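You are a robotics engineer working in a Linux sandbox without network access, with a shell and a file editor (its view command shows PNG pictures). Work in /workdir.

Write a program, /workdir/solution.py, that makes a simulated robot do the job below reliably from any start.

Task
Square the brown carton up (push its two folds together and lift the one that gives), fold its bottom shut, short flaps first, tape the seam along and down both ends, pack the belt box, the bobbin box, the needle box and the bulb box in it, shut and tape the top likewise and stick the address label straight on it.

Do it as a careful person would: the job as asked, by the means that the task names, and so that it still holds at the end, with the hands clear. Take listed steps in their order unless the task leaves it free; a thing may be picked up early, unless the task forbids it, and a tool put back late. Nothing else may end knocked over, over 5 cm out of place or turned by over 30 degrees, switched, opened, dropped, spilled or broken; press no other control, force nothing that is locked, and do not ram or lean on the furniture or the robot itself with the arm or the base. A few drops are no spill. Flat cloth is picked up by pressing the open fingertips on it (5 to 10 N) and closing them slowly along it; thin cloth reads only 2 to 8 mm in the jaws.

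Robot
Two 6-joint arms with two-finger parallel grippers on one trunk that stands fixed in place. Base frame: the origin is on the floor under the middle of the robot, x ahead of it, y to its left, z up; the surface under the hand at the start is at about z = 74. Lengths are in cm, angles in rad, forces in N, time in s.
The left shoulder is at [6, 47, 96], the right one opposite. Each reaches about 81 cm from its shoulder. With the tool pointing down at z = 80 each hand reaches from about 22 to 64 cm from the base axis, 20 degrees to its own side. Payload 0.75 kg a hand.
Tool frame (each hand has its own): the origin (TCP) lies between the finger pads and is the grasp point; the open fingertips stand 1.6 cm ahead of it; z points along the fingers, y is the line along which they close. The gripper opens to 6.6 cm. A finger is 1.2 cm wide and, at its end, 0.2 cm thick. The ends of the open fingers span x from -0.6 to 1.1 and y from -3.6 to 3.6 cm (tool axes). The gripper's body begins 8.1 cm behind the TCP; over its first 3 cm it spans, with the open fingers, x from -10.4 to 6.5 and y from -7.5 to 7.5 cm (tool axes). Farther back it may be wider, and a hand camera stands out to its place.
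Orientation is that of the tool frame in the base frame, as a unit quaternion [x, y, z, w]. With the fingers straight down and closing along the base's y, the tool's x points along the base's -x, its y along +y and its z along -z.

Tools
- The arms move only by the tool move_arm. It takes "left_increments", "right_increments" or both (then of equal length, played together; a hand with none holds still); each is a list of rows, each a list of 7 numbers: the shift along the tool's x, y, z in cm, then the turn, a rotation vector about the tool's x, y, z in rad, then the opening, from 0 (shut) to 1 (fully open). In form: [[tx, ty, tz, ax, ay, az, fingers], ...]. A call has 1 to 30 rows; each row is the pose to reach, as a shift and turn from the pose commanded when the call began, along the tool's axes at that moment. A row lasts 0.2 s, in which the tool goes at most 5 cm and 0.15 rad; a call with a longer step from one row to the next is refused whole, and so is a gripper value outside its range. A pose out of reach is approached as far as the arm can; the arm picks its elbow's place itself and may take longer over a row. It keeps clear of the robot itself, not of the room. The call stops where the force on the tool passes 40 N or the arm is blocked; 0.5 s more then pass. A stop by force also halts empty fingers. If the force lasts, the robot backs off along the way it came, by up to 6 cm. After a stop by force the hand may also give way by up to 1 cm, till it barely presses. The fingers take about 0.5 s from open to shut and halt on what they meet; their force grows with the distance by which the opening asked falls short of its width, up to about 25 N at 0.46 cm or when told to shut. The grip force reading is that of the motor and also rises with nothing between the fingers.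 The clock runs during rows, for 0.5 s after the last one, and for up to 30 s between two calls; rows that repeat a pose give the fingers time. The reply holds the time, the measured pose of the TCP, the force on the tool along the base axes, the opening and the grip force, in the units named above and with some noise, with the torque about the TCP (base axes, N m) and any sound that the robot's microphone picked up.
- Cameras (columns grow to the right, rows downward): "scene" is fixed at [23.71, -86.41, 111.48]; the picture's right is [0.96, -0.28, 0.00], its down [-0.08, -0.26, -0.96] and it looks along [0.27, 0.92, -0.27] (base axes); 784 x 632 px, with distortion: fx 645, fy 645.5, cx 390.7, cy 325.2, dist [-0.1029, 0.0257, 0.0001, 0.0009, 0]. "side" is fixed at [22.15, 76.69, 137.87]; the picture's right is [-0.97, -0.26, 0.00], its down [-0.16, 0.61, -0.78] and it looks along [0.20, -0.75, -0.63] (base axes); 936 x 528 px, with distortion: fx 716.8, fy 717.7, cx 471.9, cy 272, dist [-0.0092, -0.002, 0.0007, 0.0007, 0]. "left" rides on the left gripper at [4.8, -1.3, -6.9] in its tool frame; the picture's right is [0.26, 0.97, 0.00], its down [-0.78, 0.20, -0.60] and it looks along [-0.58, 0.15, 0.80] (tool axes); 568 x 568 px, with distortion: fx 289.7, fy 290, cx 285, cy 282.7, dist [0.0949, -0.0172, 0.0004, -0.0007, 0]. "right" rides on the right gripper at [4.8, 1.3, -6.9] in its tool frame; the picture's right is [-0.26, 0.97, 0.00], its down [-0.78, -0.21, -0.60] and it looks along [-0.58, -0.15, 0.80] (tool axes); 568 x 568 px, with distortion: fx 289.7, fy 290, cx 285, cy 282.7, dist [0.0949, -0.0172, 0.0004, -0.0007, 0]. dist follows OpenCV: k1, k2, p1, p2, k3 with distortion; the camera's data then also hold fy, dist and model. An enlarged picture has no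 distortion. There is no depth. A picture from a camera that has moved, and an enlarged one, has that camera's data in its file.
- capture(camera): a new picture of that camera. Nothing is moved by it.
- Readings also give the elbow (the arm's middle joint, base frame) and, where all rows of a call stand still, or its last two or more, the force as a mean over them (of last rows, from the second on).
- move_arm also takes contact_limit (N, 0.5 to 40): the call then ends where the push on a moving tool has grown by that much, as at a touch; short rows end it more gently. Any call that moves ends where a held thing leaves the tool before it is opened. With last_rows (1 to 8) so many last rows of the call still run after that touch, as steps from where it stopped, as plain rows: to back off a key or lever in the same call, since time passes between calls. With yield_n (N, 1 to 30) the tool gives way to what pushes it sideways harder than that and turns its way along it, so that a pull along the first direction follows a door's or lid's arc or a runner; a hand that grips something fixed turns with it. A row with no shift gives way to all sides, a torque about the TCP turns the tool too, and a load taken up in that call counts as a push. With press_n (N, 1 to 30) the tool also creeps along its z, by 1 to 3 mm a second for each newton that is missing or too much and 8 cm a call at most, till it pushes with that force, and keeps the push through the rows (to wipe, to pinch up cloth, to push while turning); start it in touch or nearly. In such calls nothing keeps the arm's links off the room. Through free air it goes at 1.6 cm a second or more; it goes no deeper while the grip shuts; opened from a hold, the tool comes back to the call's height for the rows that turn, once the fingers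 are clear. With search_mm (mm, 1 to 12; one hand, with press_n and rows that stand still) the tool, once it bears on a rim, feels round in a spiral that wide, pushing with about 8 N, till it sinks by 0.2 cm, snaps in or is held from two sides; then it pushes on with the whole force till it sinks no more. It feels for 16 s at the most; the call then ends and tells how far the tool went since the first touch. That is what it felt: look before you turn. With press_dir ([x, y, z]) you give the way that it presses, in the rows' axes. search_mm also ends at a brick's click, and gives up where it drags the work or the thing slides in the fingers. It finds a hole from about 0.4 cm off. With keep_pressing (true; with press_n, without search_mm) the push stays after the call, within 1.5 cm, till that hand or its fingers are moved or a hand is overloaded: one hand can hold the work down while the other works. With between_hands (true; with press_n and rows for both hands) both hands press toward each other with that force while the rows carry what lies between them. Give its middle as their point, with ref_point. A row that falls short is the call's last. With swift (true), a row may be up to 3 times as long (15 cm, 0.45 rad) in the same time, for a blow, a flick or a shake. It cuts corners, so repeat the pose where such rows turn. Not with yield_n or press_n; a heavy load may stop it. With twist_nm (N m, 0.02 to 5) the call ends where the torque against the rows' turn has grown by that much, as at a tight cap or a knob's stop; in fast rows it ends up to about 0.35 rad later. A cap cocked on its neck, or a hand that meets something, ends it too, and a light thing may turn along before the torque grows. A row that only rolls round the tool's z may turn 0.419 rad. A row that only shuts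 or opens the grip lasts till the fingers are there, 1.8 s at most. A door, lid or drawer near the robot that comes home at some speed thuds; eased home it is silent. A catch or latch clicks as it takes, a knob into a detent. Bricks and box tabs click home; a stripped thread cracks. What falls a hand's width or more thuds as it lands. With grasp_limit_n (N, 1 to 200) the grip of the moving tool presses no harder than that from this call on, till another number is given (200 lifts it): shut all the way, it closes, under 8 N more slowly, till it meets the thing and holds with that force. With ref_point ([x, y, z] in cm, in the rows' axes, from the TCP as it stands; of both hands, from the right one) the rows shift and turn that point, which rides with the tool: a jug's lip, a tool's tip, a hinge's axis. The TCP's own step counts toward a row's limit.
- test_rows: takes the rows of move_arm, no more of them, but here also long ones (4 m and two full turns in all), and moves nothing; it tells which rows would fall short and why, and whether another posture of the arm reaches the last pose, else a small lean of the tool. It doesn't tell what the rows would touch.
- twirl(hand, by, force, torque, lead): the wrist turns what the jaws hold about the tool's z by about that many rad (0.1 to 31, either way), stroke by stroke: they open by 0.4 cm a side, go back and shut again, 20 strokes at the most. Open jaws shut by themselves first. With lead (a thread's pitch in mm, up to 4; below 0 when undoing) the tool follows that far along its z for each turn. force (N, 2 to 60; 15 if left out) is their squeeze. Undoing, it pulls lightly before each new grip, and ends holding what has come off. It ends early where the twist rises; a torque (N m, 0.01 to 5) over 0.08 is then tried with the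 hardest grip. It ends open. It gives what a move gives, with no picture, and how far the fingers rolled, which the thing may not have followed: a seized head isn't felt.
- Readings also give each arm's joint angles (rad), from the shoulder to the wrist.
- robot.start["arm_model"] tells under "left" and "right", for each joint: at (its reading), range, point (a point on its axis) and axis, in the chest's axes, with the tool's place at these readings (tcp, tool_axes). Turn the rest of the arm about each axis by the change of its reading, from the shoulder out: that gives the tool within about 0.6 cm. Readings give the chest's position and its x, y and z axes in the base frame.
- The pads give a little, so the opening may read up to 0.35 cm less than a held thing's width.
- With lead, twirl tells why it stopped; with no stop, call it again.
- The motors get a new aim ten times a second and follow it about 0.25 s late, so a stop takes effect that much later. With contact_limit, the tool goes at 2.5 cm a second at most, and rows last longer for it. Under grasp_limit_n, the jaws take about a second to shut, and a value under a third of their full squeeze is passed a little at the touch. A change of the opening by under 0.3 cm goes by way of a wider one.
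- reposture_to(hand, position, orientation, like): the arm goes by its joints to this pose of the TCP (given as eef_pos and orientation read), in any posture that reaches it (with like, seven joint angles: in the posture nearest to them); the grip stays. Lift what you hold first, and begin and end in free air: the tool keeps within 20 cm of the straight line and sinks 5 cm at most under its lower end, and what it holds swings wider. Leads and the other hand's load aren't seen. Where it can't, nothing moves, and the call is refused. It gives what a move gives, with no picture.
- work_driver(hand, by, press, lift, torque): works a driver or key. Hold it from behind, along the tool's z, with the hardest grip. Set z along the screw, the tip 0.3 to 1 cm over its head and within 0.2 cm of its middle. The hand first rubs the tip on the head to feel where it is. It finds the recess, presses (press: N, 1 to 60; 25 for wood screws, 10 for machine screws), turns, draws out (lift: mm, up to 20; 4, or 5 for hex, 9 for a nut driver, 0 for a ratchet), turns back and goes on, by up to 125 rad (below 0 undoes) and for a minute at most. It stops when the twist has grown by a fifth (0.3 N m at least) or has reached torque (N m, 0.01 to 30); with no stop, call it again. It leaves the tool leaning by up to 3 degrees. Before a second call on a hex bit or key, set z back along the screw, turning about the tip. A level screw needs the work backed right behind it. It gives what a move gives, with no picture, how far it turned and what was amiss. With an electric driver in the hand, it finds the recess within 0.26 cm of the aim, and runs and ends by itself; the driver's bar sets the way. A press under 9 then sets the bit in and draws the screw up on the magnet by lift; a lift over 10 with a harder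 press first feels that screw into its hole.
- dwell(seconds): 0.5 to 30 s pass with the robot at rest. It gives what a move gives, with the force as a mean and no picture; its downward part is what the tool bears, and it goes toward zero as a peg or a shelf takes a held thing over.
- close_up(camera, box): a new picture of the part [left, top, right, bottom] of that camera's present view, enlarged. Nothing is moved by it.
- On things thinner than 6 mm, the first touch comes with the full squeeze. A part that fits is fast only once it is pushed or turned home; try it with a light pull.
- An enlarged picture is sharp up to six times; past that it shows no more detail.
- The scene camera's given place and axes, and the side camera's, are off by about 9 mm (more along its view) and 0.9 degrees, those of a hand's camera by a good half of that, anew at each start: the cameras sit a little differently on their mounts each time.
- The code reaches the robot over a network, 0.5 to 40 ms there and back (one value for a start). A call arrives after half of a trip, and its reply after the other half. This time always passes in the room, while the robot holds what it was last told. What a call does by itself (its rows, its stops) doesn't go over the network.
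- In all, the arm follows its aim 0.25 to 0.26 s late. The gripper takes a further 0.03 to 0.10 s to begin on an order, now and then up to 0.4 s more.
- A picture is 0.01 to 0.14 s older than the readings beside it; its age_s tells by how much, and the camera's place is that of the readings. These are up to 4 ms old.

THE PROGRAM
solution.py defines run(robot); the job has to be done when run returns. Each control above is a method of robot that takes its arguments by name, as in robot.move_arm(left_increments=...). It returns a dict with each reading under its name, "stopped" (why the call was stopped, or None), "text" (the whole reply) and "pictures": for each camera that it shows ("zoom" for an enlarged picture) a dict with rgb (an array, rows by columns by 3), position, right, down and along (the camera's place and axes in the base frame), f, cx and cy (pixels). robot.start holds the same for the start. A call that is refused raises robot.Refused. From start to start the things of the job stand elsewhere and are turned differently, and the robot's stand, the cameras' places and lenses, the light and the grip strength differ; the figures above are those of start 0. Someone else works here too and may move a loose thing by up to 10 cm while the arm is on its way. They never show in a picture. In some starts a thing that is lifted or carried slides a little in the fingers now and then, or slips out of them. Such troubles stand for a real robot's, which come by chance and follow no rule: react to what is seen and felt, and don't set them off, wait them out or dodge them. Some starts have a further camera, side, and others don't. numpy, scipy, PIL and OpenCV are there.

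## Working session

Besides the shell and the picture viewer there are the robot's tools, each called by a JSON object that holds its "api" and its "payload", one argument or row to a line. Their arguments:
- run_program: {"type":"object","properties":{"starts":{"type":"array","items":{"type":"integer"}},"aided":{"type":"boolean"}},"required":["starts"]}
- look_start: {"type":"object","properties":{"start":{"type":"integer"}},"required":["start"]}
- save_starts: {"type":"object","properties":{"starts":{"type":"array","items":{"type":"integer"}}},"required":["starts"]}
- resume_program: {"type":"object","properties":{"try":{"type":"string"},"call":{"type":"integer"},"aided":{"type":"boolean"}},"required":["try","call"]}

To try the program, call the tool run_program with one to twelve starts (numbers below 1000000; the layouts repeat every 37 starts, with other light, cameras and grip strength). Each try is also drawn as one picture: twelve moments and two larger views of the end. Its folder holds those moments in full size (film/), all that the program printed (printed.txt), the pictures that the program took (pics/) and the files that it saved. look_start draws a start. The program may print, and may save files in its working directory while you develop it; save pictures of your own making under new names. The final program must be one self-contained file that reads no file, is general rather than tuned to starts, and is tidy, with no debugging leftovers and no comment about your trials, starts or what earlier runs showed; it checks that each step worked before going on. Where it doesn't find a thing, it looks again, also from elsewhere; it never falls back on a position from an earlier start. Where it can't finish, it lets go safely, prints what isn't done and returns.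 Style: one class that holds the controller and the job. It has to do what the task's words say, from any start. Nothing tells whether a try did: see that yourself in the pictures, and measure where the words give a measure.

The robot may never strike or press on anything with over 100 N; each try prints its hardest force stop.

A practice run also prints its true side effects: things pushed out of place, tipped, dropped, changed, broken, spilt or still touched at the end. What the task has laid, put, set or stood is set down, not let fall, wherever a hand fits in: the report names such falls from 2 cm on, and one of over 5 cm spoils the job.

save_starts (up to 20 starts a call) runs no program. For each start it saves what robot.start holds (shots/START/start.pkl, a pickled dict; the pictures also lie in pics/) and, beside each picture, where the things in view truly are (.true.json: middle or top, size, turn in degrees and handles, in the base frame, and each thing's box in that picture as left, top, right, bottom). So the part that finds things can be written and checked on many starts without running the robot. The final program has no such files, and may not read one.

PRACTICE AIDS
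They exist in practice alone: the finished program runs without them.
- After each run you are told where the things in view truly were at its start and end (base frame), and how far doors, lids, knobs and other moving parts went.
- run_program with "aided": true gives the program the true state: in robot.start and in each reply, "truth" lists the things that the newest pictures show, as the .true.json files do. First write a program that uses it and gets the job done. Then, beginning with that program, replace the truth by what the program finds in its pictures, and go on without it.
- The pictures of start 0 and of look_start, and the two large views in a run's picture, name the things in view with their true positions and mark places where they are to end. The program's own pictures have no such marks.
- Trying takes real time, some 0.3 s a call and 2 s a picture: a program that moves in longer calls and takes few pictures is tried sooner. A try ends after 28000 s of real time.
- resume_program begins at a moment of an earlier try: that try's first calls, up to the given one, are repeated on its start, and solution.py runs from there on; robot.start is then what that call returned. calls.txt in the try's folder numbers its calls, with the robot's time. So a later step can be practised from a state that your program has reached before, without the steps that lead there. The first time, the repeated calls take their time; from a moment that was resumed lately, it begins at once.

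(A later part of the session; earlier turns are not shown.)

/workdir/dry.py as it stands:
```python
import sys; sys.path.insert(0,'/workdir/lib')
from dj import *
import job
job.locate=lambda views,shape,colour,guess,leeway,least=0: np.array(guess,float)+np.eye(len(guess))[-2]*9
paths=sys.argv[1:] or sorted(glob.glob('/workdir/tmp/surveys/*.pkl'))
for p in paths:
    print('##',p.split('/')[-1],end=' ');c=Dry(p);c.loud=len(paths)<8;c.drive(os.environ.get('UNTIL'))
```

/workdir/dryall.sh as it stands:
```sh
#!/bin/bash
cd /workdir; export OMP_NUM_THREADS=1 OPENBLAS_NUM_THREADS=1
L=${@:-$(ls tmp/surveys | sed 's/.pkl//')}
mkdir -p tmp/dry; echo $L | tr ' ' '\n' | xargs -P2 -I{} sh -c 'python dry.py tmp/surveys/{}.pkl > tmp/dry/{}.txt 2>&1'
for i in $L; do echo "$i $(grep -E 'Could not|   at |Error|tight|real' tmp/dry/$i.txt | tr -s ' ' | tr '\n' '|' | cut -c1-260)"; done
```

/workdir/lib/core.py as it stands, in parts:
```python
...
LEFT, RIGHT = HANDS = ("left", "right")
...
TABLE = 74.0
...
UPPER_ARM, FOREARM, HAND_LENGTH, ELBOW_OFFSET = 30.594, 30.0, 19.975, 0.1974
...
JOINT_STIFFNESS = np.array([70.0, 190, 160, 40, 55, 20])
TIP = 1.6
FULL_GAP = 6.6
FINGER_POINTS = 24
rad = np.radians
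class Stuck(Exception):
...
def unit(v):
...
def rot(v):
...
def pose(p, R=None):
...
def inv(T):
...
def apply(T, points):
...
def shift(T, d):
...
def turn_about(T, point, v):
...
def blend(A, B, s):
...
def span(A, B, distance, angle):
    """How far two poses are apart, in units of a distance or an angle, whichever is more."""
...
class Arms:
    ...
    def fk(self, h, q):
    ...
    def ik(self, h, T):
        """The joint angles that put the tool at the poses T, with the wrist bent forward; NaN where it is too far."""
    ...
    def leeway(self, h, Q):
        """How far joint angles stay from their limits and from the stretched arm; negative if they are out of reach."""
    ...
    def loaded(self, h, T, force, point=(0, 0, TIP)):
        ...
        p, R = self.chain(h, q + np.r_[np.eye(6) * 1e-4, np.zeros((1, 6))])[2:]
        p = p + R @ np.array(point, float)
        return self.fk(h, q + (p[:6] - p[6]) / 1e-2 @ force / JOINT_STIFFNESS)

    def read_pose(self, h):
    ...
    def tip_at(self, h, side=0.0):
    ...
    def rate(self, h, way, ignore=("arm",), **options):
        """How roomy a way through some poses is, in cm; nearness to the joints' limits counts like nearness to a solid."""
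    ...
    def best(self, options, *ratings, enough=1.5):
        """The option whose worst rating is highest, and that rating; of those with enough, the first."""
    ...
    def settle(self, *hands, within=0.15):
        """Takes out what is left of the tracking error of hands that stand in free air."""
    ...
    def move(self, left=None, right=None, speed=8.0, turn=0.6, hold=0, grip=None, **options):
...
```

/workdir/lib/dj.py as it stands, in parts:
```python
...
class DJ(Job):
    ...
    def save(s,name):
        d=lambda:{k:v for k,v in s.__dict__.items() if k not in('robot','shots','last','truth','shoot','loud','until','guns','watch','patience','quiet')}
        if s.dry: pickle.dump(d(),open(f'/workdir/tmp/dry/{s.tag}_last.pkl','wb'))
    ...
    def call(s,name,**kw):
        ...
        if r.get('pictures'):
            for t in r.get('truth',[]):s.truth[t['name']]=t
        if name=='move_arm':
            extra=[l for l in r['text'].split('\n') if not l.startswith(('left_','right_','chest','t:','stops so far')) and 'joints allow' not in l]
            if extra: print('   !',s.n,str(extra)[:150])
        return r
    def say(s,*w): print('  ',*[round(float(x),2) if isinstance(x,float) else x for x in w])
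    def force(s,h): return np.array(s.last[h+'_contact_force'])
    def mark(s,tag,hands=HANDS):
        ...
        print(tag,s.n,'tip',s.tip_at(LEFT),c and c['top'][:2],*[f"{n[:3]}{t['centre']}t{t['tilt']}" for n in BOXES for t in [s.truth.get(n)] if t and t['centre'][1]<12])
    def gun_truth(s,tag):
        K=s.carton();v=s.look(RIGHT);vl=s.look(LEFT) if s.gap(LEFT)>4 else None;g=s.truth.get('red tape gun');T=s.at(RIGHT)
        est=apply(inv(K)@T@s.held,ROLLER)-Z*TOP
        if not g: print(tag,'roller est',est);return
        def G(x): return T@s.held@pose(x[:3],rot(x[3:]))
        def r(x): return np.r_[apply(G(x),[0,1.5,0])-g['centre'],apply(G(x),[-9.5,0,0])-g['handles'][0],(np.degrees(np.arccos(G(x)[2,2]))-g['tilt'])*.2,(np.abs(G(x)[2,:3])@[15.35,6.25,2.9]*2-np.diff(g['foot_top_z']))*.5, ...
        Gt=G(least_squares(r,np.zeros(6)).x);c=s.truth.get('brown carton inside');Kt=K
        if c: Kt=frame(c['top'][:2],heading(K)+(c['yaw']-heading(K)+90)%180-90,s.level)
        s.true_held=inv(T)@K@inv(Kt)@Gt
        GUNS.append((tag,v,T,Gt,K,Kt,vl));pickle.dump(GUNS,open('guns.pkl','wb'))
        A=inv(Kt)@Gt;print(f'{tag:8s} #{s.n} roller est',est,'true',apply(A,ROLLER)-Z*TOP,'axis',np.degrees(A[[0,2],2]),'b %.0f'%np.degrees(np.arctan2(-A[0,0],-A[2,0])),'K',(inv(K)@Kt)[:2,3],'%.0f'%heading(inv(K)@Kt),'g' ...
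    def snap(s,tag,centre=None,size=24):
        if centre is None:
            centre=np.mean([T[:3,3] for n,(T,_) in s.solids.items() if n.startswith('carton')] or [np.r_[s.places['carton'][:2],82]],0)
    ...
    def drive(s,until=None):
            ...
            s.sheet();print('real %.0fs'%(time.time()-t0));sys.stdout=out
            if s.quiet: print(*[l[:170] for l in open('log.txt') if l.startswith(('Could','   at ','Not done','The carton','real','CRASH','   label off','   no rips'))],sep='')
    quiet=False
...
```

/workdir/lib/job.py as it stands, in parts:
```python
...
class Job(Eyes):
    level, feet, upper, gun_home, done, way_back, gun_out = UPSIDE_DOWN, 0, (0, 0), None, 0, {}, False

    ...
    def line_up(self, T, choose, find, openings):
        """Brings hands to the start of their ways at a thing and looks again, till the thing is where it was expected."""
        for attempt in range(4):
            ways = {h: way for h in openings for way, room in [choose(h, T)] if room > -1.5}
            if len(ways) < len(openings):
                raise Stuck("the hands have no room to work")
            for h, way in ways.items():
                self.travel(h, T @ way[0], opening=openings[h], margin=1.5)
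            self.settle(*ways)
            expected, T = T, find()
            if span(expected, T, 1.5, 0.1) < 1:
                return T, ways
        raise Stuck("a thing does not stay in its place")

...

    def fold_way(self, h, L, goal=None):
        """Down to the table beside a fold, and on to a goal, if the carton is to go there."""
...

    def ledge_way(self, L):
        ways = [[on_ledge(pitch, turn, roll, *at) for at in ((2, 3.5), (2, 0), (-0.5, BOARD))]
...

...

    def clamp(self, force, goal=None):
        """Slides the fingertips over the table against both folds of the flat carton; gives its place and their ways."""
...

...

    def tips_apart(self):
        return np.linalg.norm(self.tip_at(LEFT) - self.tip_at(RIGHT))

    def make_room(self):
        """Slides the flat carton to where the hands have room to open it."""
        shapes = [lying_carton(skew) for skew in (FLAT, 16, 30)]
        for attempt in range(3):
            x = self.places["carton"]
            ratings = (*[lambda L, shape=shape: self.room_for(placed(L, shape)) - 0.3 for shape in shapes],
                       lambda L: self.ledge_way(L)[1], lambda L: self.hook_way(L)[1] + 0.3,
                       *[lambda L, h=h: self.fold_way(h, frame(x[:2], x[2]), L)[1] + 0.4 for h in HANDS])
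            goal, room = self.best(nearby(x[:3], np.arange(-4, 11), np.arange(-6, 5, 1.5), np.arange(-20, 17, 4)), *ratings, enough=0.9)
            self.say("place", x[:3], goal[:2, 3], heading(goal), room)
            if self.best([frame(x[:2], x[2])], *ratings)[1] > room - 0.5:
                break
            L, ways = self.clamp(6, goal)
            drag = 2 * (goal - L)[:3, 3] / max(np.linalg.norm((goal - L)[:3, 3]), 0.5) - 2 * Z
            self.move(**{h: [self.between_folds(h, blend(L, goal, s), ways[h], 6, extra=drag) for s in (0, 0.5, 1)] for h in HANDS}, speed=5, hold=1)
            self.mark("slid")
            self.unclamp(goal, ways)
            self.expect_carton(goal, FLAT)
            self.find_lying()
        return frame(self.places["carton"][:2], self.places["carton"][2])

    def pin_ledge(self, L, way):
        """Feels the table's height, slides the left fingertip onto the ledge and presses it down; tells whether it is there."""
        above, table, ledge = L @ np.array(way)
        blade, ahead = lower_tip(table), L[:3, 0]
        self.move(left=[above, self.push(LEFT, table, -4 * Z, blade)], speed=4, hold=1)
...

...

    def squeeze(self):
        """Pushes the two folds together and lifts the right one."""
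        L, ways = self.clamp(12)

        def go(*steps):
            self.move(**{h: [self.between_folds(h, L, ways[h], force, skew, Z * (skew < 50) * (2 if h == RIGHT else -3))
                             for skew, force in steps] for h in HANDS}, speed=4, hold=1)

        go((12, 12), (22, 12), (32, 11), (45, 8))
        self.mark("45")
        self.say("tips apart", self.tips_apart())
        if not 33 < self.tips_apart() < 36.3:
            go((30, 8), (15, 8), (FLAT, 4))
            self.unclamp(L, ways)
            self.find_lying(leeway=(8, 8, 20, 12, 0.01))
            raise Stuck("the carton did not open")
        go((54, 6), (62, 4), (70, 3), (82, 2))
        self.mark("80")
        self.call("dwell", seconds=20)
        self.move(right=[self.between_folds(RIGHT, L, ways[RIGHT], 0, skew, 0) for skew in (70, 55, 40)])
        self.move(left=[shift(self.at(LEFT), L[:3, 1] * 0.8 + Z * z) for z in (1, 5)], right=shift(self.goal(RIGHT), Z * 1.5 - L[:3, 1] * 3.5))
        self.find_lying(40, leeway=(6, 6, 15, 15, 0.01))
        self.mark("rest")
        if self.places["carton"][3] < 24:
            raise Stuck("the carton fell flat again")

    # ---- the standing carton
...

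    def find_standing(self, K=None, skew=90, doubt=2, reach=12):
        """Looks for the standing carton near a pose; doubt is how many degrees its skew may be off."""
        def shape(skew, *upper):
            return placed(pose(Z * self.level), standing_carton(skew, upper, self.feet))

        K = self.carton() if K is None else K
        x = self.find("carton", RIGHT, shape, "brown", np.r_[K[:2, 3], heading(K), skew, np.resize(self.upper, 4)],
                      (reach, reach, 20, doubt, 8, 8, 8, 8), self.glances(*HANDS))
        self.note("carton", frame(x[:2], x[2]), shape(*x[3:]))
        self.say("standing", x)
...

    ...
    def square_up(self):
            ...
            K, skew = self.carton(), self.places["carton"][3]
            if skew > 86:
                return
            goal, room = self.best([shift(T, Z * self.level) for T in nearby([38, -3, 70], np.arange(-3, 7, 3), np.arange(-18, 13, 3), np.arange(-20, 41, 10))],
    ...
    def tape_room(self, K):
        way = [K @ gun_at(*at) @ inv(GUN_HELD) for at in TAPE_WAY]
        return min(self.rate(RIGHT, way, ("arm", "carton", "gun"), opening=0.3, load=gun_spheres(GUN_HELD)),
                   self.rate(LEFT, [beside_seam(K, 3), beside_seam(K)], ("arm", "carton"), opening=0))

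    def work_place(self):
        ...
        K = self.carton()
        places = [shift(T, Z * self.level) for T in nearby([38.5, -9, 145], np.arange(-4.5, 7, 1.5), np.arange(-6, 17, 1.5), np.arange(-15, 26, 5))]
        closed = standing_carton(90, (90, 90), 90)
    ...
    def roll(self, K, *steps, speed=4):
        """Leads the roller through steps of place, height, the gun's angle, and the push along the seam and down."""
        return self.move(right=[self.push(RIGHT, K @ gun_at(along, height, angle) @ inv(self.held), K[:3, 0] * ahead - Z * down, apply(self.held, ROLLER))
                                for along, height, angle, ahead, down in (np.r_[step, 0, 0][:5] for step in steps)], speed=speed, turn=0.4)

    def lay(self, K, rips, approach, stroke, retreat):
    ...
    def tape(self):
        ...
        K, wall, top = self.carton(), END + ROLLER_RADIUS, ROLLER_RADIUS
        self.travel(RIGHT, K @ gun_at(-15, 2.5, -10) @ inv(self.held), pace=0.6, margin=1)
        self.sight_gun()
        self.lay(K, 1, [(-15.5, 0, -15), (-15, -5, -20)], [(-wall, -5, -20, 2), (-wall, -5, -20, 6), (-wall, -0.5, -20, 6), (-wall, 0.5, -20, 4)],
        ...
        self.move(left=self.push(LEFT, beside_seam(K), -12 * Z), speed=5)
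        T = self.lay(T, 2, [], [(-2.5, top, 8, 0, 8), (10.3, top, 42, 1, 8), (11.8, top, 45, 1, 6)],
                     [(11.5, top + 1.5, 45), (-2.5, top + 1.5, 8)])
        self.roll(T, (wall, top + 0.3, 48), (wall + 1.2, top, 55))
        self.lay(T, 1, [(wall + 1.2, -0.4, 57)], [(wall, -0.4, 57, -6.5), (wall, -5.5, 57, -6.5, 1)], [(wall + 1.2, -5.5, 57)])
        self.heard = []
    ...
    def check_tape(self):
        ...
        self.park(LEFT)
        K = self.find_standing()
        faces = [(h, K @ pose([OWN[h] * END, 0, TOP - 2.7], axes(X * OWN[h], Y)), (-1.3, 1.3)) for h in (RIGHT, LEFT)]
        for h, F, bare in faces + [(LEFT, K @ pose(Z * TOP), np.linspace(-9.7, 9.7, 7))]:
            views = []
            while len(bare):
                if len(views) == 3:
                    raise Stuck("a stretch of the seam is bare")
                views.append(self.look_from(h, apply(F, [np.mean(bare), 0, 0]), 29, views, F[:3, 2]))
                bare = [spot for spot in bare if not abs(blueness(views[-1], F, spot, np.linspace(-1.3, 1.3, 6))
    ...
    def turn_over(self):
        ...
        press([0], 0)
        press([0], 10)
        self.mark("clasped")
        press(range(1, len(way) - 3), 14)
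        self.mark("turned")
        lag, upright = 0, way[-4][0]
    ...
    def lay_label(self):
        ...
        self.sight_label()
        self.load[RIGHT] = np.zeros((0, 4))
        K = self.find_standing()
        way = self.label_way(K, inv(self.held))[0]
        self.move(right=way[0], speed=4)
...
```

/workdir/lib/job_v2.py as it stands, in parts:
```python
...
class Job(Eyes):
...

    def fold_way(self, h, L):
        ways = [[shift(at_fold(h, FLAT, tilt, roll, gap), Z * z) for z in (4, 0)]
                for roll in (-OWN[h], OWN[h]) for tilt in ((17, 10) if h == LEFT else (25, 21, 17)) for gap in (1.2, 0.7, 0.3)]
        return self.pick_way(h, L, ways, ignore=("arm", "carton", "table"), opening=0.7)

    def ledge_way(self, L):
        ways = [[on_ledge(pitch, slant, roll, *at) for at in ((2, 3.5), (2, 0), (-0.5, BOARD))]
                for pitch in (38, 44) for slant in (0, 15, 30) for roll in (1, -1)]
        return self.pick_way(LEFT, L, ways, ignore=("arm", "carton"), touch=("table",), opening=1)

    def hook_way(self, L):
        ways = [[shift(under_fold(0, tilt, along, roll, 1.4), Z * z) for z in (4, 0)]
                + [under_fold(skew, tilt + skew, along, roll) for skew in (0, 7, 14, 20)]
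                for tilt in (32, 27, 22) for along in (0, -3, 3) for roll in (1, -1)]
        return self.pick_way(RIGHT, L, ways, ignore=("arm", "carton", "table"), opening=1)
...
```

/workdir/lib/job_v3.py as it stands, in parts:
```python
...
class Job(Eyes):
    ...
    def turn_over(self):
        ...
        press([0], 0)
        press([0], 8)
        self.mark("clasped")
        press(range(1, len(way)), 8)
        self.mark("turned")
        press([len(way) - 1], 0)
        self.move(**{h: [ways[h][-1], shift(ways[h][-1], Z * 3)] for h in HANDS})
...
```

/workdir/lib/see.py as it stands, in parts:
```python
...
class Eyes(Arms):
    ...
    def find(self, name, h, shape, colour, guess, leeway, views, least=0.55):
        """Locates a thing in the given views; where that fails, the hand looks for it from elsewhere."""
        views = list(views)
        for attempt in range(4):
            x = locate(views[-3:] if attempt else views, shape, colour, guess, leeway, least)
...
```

View /workdir/tmp/m.png

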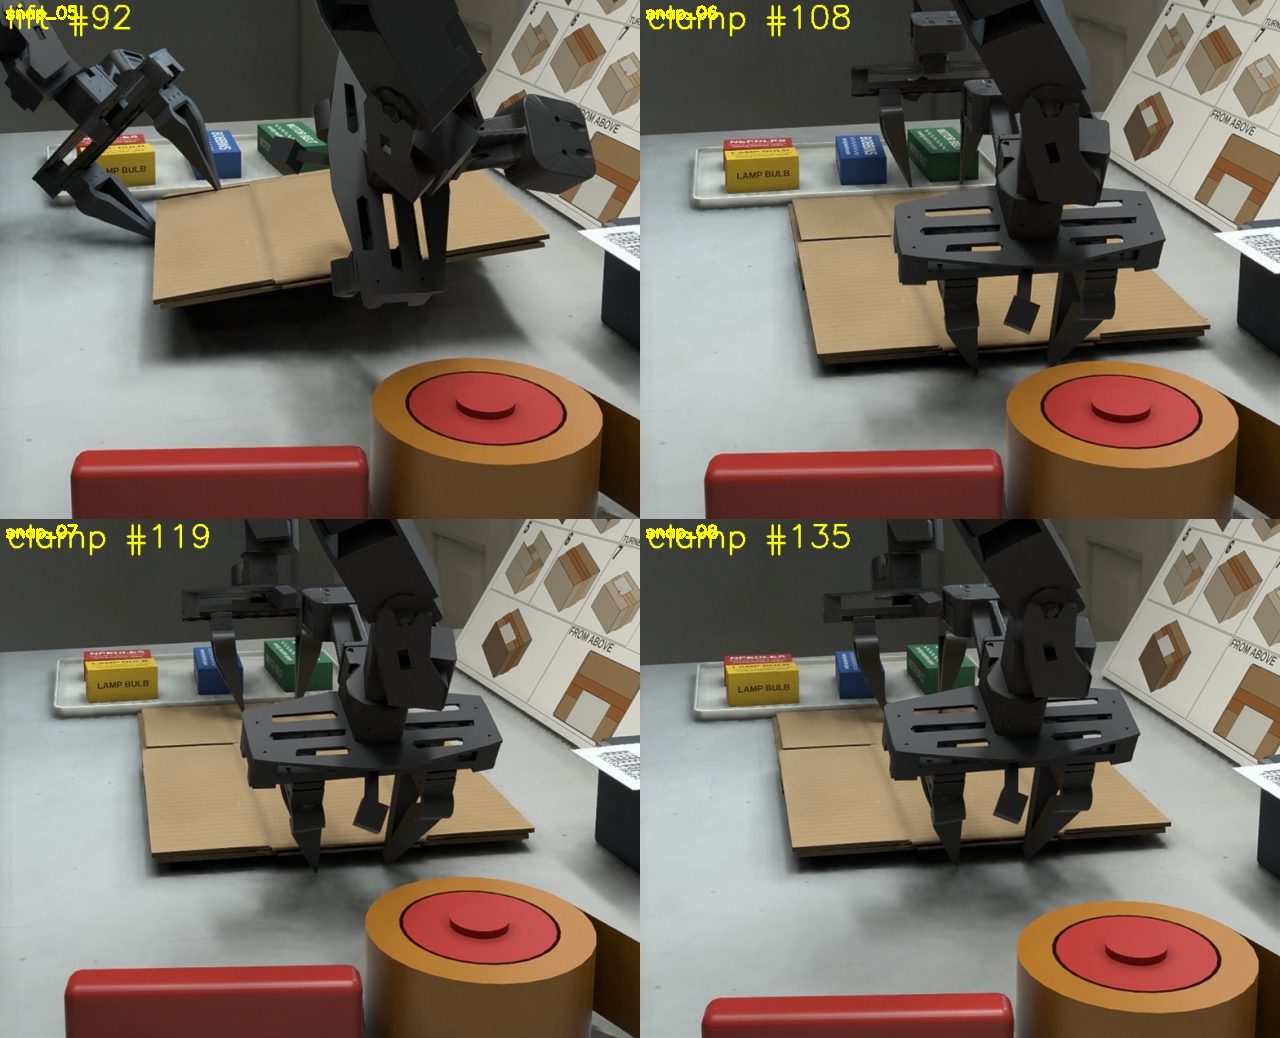

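```bash
cd /workdir; cp lib/job.py lib/job_v4.py; python - <<'E'
import re
def sub(path,old,new,count=1):
    s=open(path).read(); assert s.count(old)>=1,(path,old[:60]); assert count!=1 or s.count(old)==1,(path,old[:60],s.count(old)); open(path,'w').write(s.replace(old,new))
J,C,S='lib/job.py','lib/core.py','lib/see.py'
# --- core: cap on the loaded offset, reach relief
sub(C,'''        p = p + R @ np.array(point, float)
        return self.fk(h, q + (p[:6] - p[6]) / 1e-2 @ force / JOINT_STIFFNESS)
''','''        lever = p + R @ np.array(point, float)
        give = (lever[:6] - lever[6]) / 1e-2 @ force / JOINT_STIFFNESS
        return self.fk(h, q + give / max(np.linalg.norm(give @ (p[:6] - p[6])) / 1e-4 / MOST_GIVE, 1))

    def within_reach(self, h, T, point):
        """The pose T, turned about a point just so far that the arm is not stretched."""
        wrist = T[:3, 3] - HAND_LENGTH * T[:3, 2]
        axis = unit(np.cross(wrist - point, self.shoulder[h] - wrist))
        return self.best([turn_about(T, point, axis * rad(a)) for a in range(13)], lambda T: self.leeway(h, self.ik(h, T)), enough=0.25)[0]
''')
sub(C,'TIP = 1.6\n','MOST_GIVE = 5.1\nTIP = 1.6\n')
# --- see: look with the hand that is free
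sub(S,'''        views = list(views)
        for attempt in range(4):''','''        views, h = list(views), HANDS[h == LEFT] if len(self.load[h]) else h
        for attempt in range(4):''')
# --- line_up
sub(J,'''        for attempt in range(4):
            ways = {h: way for h in openings for way, room in [choose(h, T)] if room > -1.5}
            if len(ways) < len(openings):
                raise Stuck("the hands have no room to work")
            for h, way in ways.items():
                self.travel(h, T @ way[0], opening=openings[h], margin=1.5)
            self.settle(*ways)
            expected, T = T, find()
            if span(expected, T, 1.5, 0.1) < 1:
                return T, ways
''','''        def approach():
            for h, way in ways.items():
                if self.opening[h] != openings[h] or span(self.goal(h), T @ way[0], 2, 0.12) > 1:
                    self.travel(h, T @ way[0], opening=openings[h], margin=1.5)
            self.settle(*ways)

        for attempt in range(4):
            ways = {h: way for h in openings for way, room in [choose(h, T)] if room > -1.5}
            if len(ways) < len(openings):
                raise Stuck("the hands have no room to work")
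            approach()
            expected, T = T, find()
            if span(expected, T, 1.5, 0.1) < 1:
                approach()
                return T, ways
''')
# --- flat carton: drag from the top, fail fast in the clamp
s=open(J).read()
a=s.index('    def fold_way(self'); b=s.index('    def ledge_way(self')
s=s[:a]+'''    def fold_way(self, h, L):
        """Down to the table beside a fold."""
        ways = [[shift(at_fold(h, FLAT, tilt, roll, 1), Z * z) for z in (4, 0)]
                for roll in (-OWN[h], OWN[h]) for tilt in ((17, 10) if h == LEFT else (25, 21, 17, 13))]
        return self.pick_way(h, L, ways, 1.1, ignore=("arm", "carton", "table"), opening=0.7)

    def drag_way(self, h, L, goal):
        """Down onto the flat carton near a fold, and along with it to a goal."""
        steps = [(inv(L) @ blend(L, goal, share), z) for share, z in ((0, 4), (0, 0.6), (0.1, 0.6), (0.5, 0.6), (1, 0.6))]
        ways = [[T @ shift(at_fold(h, FLAT, tilt, roll, -4), [along, 0, z]) for T, z in steps]
                for tilt in (8, 16, 24) for along in (0, -5) for roll in (-OWN[h], OWN[h])]
        return self.pick_way(h, L, ways, ignore=("arm", "carton", "table"), opening=0.7)

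'''+s[b:]
a=s.index('    def clamp(self'); b=s.index('    def pin_ledge(self')
s=s[:a]+'''    def tips_apart(self):
        return np.linalg.norm(self.tip_at(LEFT) - self.tip_at(RIGHT))

    def make_room(self):
        """Presses on the flat carton and slides it to where the hands have room to open it."""
        shapes = [lying_carton(skew) for skew in (FLAT, 16, 30)]
        ratings = (*[lambda L, shape=shape: self.room_for(placed(L, shape)) - 0.3 for shape in shapes],
                   *[lambda L, h=h: self.fold_way(h, L)[1] - 0.2 for h in HANDS], lambda L: self.ledge_way(L)[1], lambda L: self.hook_way(L)[1] + 0.3)
        x = self.places["carton"]
        L = frame(x[:2], x[2])
        goal, room = self.best(nearby(x[:3], np.arange(-4, 11), np.arange(-7, 6), np.arange(-20, 17, 4)), *ratings, enough=0.9)
        self.say("place", x[:3], goal[:2, 3], heading(goal), room)
        for attempt in range(4):
            if self.best([L], *ratings)[1] > room - 0.6:
                break
            L, ways = self.line_up(L, lambda h, L: self.drag_way(h, L, goal), self.find_lying, {LEFT: 0.7, RIGHT: 0.7})
            ways = {h: L @ np.array(self.drag_way(h, L, goal)[0]) for h in HANDS}
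            self.move(**{h: [way[0], self.push(h, way[1], -5 * Z)] for h, way in ways.items()}, speed=5, hold=1)
            self.mark("pressed")
            self.move(**{h: [self.push(h, T, np.clip((way[-1] - way[1])[:3, 3], -1.5, 1.5) - 5 * Z) for T in way[2:]] for h, way in ways.items()}, speed=4, hold=1)
            self.mark("slid")
            self.move(**{h: [shift(self.at(h), Z * z) for z in (0.5, 4)] for h in HANDS})
            self.expect_carton(goal, FLAT)
            L = self.find_lying()
            self.say("dragged to", self.places["carton"])
        return L

'''+s[b:]
a=s.index('    def squeeze(self'); b=s.index('        go((54, 6)')
s=s[:a]+'''    def squeeze(self):
        """Pushes the two folds together and lifts the right one."""
        def go(*steps):
            self.move(**{h: [self.between_folds(h, L, ways[h], force, skew, Z * (skew < 50) * (2 if h == RIGHT and skew > FLAT else -3))
                             for skew, force in steps] for h in HANDS}, speed=4, hold=1)

        def insist(condition, trouble):
            self.say("tips apart", self.tips_apart())
            if not condition:
                self.move(**{h: [shift(self.at(h), L[:3, 1] * OWN[h] * 0.5 + Z * z) for z in (0.3, 4)] for h in HANDS}, speed=5)
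                self.find_lying(leeway=(8, 8, 20, 12, 0.01))
                raise Stuck(trouble)

        x = self.places["carton"]
        L, ways = self.line_up(frame(x[:2], x[2]), self.fold_way, self.find_lying, {LEFT: 0.7, RIGHT: 0.7})
        self.move(**{h: [L @ ways[h][0], self.push(h, L @ ways[h][1], -4 * Z)] for h in HANDS}, speed=4, hold=1)
        self.mark("on table")
        insist(max(self.tip_at(h)[2] for h in HANDS) < TABLE + 1.1, "the fingers do not get down beside the folds")
        for force in (4, 12):
            go((FLAT, force))
            insist(self.tips_apart() > 37, "the fingers slip over the folds")
        self.mark("clamp")
        go((12, 12), (22, 12), (32, 11), (45, 8))
        self.mark("45")
        insist(33 < self.tips_apart() < 36.3, "the carton did not open")
'''+s[b:]
open(J,'w').write(s)
# --- skew: look from farther away
sub(J,'''    def find_standing(self, K=None, skew=90, doubt=2, reach=12):
        """Looks for the standing carton near a pose; doubt is how many degrees its skew may be off."""
''','''    def find_standing(self, K=None, skew=90, doubt=2, reach=12):
        """Looks for the standing carton near a pose; doubt is how many degrees its skew may be off, and much doubt calls for a wider view."""
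''')
sub(J,'''        x = self.find("carton", RIGHT, shape, "brown", np.r_[K[:2, 3], heading(K), skew, np.resize(self.upper, 4)],
                      (reach, reach, 20, doubt, 8, 8, 8, 8), self.glances(*HANDS))
''','''        if doubt > 5:
            self.note("carton", shift(K, -Z * self.level), shape(skew, *self.upper))
        views = [self.look_from(h, K[:3, 3], 36) for h in HANDS] + [self.look("scene")] if doubt > 5 else self.glances(*HANDS)
        x = self.find("carton", RIGHT, shape, "brown", np.r_[K[:2, 3], heading(K), skew, np.resize(self.upper, 4)],
                      (reach, reach, 20, doubt, 8, 8, 8, 8), views)
''')
sub(J,"            if skew > 86:\n","            if skew > 85:\n")
# --- work place and tape
sub(J,'''        way = [K @ gun_at(*at) @ inv(GUN_HELD) for at in TAPE_WAY]
        return min(self.rate(RIGHT, way, ("arm", "carton", "gun"), opening=0.3, load=gun_spheres(GUN_HELD)),
                   self.rate(LEFT, [beside_seam(K, 3), beside_seam(K)], ("arm", "carton"), opening=0))
''','''        """The hands' room for taping; the empty carton may turn a little while its flaps are folded."""
        ways = [[K @ frame((0, 0), turn) @ gun_at(*at) @ inv(GUN_HELD) for at in TAPE_WAY] for turn in ((0,) if self.feet else (-7, 2))]
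        return min(*[self.rate(RIGHT, way, ("arm", "carton", "gun"), opening=0.3, load=gun_spheres(GUN_HELD)) for way in ways],
                   self.rate(LEFT, [beside_seam(K, 3), beside_seam(K)], ("arm", "carton"), opening=0))
''')
sub(J,"nearby([38.5, -9, 145], np.arange(-4.5, 7, 1.5), np.arange(-6, 17, 1.5), np.arange(-15, 26, 5))","nearby([37.5, -11, 147], np.arange(-4.5, 8, 1.5), np.arange(-4.5, 17, 1.5), np.arange(-15, 22, 3))")
sub(J,'''        return self.move(right=[self.push(RIGHT, K @ gun_at(along, height, angle) @ inv(self.held), K[:3, 0] * ahead - Z * down, apply(self.held, ROLLER))
                                for along, height, angle, ahead, down in (np.r_[step, 0, 0][:5] for step in steps)], speed=speed, turn=0.4)
''','''        way = []
        for along, height, angle, ahead, down in (np.r_[step, 0, 0][:5] for step in steps):
            G = K @ gun_at(along, height, angle)
            T = self.within_reach(RIGHT, G @ inv(self.held), apply(G, ROLLER))
            way.append(self.push(RIGHT, T, K[:3, 0] * ahead - Z * down, apply(self.held, ROLLER)))
        self.move(right=way, speed=speed, turn=0.4)
''')
sub(J,'''        self.travel(RIGHT, K @ gun_at(-15, 2.5, -10) @ inv(self.held), pace=0.6, margin=1)
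''','''        G = K @ gun_at(-15, 2.5, -10)
        self.travel(RIGHT, self.within_reach(RIGHT, G @ inv(self.held), apply(G, ROLLER)), pace=0.6, margin=1)
''')
sub(J,'''        T = self.lay(T, 2, [], [(-2.5, top, 8, 0, 8), (10.3, top, 42, 1, 8), (11.8, top, 45, 1, 6)],
                     [(11.5, top + 1.5, 45), (-2.5, top + 1.5, 8)])
        self.roll(T, (wall, top + 0.3, 48), (wall + 1.2, top, 55))
''','''        b, f = self.variant
        self.mark("swapped")
        for at in ((2, top, 8 + (b - 8) * 0.35, 1, f), (6.5, top, 8 + (b - 8) * 0.7, 1, f), (10.3, top, b, 1, f), (11.8, top, 45, 1, 6)):
            self.roll(T, at)
            self.mark("at %.0f" % at[0])
        self.roll(T, (wall, top + 0.3, 48), (wall + 1.2, top, 55))
''')
sub(J,"level, feet, upper, gun_home, done, way_back, gun_out =","variant = 16, 10\n    level, feet, upper, gun_home, done, way_back, gun_out =")
sub(J,'''                if len(views) == 3:
                    raise Stuck''','''                if len(views) == 3:
                    self.say("bare", h, F[2, 2].round(), np.array(bare))
                    raise Stuck''')
# --- turn over: lift gently
sub(J,'''        press([0], 10)
        self.mark("clasped")
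        press(range(1, len(way) - 3), 14)
''','''        press([0], 8)
        self.mark("clasped")
        press(range(1, 5), 9)
        press(range(4, len(way) - 3), 14)
''')
sub(J,'''        self.load[RIGHT] = np.zeros((0, 4))
        K = self.find_standing()
''','''        K = self.find_standing()
        self.load[RIGHT] = np.zeros((0, 4))
''')
# --- dev logging
D='lib/dj.py'
sub(D,'''            for t in r.get('truth',[]):s.truth[t['name']]=t
''','''            for t in r.get('truth',[]):s.truth[t['name']]=t
            s.moved(r.get('truth',[]))
''')
sub(D,'''    def say(s,*w): print(''','''    def moved(s,truth):
        known=s.__dict__.setdefault('known',{})
        for t in truth:
            n=t['name']
            if n.startswith('brown carton') or 'centre' not in t or (n=='red tape gun' and s.gun_out) or n==getattr(s,'held_name',0) and s.way_back or (n=='address label' and s.done>26): continue
            p=np.r_[t['centre'],t.get('tilt',0)/10];o=known.get(n)
            if o is None or np.abs(p-o[0]).max()>.55:
                if o is not None: print(f'   MOVED {n} #{o[1]}..{s.n} by',p[:3]-o[0][:3],'tilt',t.get('tilt'))
                known[n]=[p,s.n]
            else: o[1]=s.n
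    def say(s,*w): print(''')
s=open(D).read()
a=s.index('    def gun_truth'); b=s.index('    def snap(')
s=s[:a]+'''    def gun_truth(s,tag):
        K=s.carton();s.truth={};s.call('capture',camera='scene')
        if 'red tape gun' not in s.truth: s.call('capture',camera='right')
        g=s.truth.get('red tape gun');T=s.at(RIGHT);est=apply(inv(K)@T@s.held,ROLLER)-Z*TOP
        if not g or s.done not in(10,24): print(tag,'#%d'%s.n,'g',s.gap(RIGHT));return
        def G(x): return T@s.held@pose(x[:3],rot(x[3:]))
        def r(x): return np.r_[apply(G(x),[0,1.5,0])-g['centre'],apply(G(x),[-9.5,0,0])-g['handles'][0],(np.degrees(np.arccos(G(x)[2,2]))-g['tilt'])*.2,(np.abs(G(x)[2,:3])@[15.35,6.25,2.9]*2-np.diff(g['foot_top_z']))*.5,(inv(T)@G(x))[[0,2],1]*4]
        Gt=G(least_squares(r,np.zeros(6)).x);c=s.truth.get('brown carton');Kt=K
        if c:
            Kt=frame(c['centre'][:2],heading(K)+(c['yaw']-heading(K)+90)%180-90,s.level);Kt=Kt@pose(Y*7.67*np.sign((inv(Kt)@K)[1,3]))
        A=inv(Kt)@Gt;B=inv(K)@T@s.held;b=lambda A:np.degrees(np.arctan2(-A[0,0],-A[2,0]))
        print(f' G {tag:8s} #{s.n} est',est,'true',apply(A,ROLLER)-Z*TOP,'axis',np.degrees(A[[0,2],2]).round(),'b %.0f/%.0f'%(b(B),b(A)),'K',(inv(K)@Kt)[:2,3],'%.0f'%heading(inv(K)@Kt),'g',s.gap(RIGHT),'cmd',apply(inv(K)@s.goal(RIGHT)@s.held,ROLLER)-Z*TOP)
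'''+s[b:]
s=s.replace("('Could','   at ','Not done','The carton','real','CRASH','   label off','   no rips')","('Could','   at ','Not done','The carton','real','CRASH','   label off','   no rips','   bare')")
s=s.replace("'guns','watch','patience','quiet')}","'guns','watch','patience','quiet','variant')}")
open(D,'w').write(s)
E
grep -n "side effect\|pushed\|moved" runs/095_start4/printed.txt | head; UNTIL="push its" ./dryall.sh 01 02 03 04 05 06; for i in 01 02 03 04 05 06; do grep place tmp/dry/$i.txt; done
```

```text
01 real 7s|
02 real 7s|
03 real 10s|
04 real 6s|
05 real 9s|
06 real 16s|
## 01.pkl    place [43.5 -1.1 -2. ] [44.5 -3.1] -10.0 0.9
## 02.pkl    place [ 45.4 -12.1   0. ] [ 44.4 -10.1] -4.0 0.9
## 03.pkl    place [49.9  3.3 -2. ] [49.9  3.3] -2.0 0.9
## 04.pkl    place [44.6 -8.4 -1. ] [44.6 -9.4] -1.0 0.9
## 05.pkl    place [40.1  0.1 11. ] [44.1 -0.9] -9.0 0.9
## 06.pkl    place [43.2  4.2  9. ] [44.2  4.2] 5.0 0.9
```

```bash
cd /workdir; time ./dryall.sh 01 02 03 04 05 06 07 08; for i in 01 02 03 04 05 06; do grep -h "work at\|bend at" tmp/dry/$i.txt | tr '\n' ' '; echo; done
```

```text
01 real 25s|
02 real 33s|
03 real 24s|
04 real 31s|
05 real 28s|
06 real 39s|
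07  tight on table {'l:tray': -0.2}|real 34s|
08 real 32s|
   bend at [38. -3.] 70.0 1.2    work at [ 37.5 -11. ] 147.0 1.3    work at [ 39. -11.] 147.0 1.3 
   bend at [41. -6.] 70.0 1.2    work at [ 37.5 -11. ] 147.0 1.3    work at [ 39. -11.] 147.0 1.3 
   bend at [38. -3.] 70.0 1.2    work at [ 37.5 -11. ] 147.0 1.3    work at [ 39. -11.] 147.0 1.3 
   bend at [38. -6.] 60.0 1.2    work at [ 37.5 -11. ] 147.0 1.3    work at [ 39. -11.] 147.0 1.3 
   bend at [38. -3.] 70.0 1.2    work at [ 37.5 -11. ] 147.0 1.3    work at [39. -5.] 147.0 1.1 
   bend at [38. -3.] 70.0 1.2    work at [ 37.5 -11. ] 147.0 1.3    work at [39.  -0.5] 150.0 1.3 
real	2m17.587s
user	3m55.959s
sys	0m10.166s
```

```bash
cd /workdir; grep place tmp/dry/07.txt; cat > solution.py <<'E'
import sys; sys.path.insert(0,'/workdir/lib')
from dj import *
def run(robot):
    c=DJ(robot);c.guns=1;c.watch=1;c.loud=True;c.shoot='all';c.patience=4;c.quiet=True
    n=int(os.getcwd().split('start')[-1].split('_')[0]) if 'start' in os.getcwd() else 0
    c.variant=(42,8) if n%4==0 else (16,10)
    c.drive()
E
```

```text
## 07.pkl    place [43.9 -7.6 15. ] [43.9 -8.6] -5.0 0.5
```

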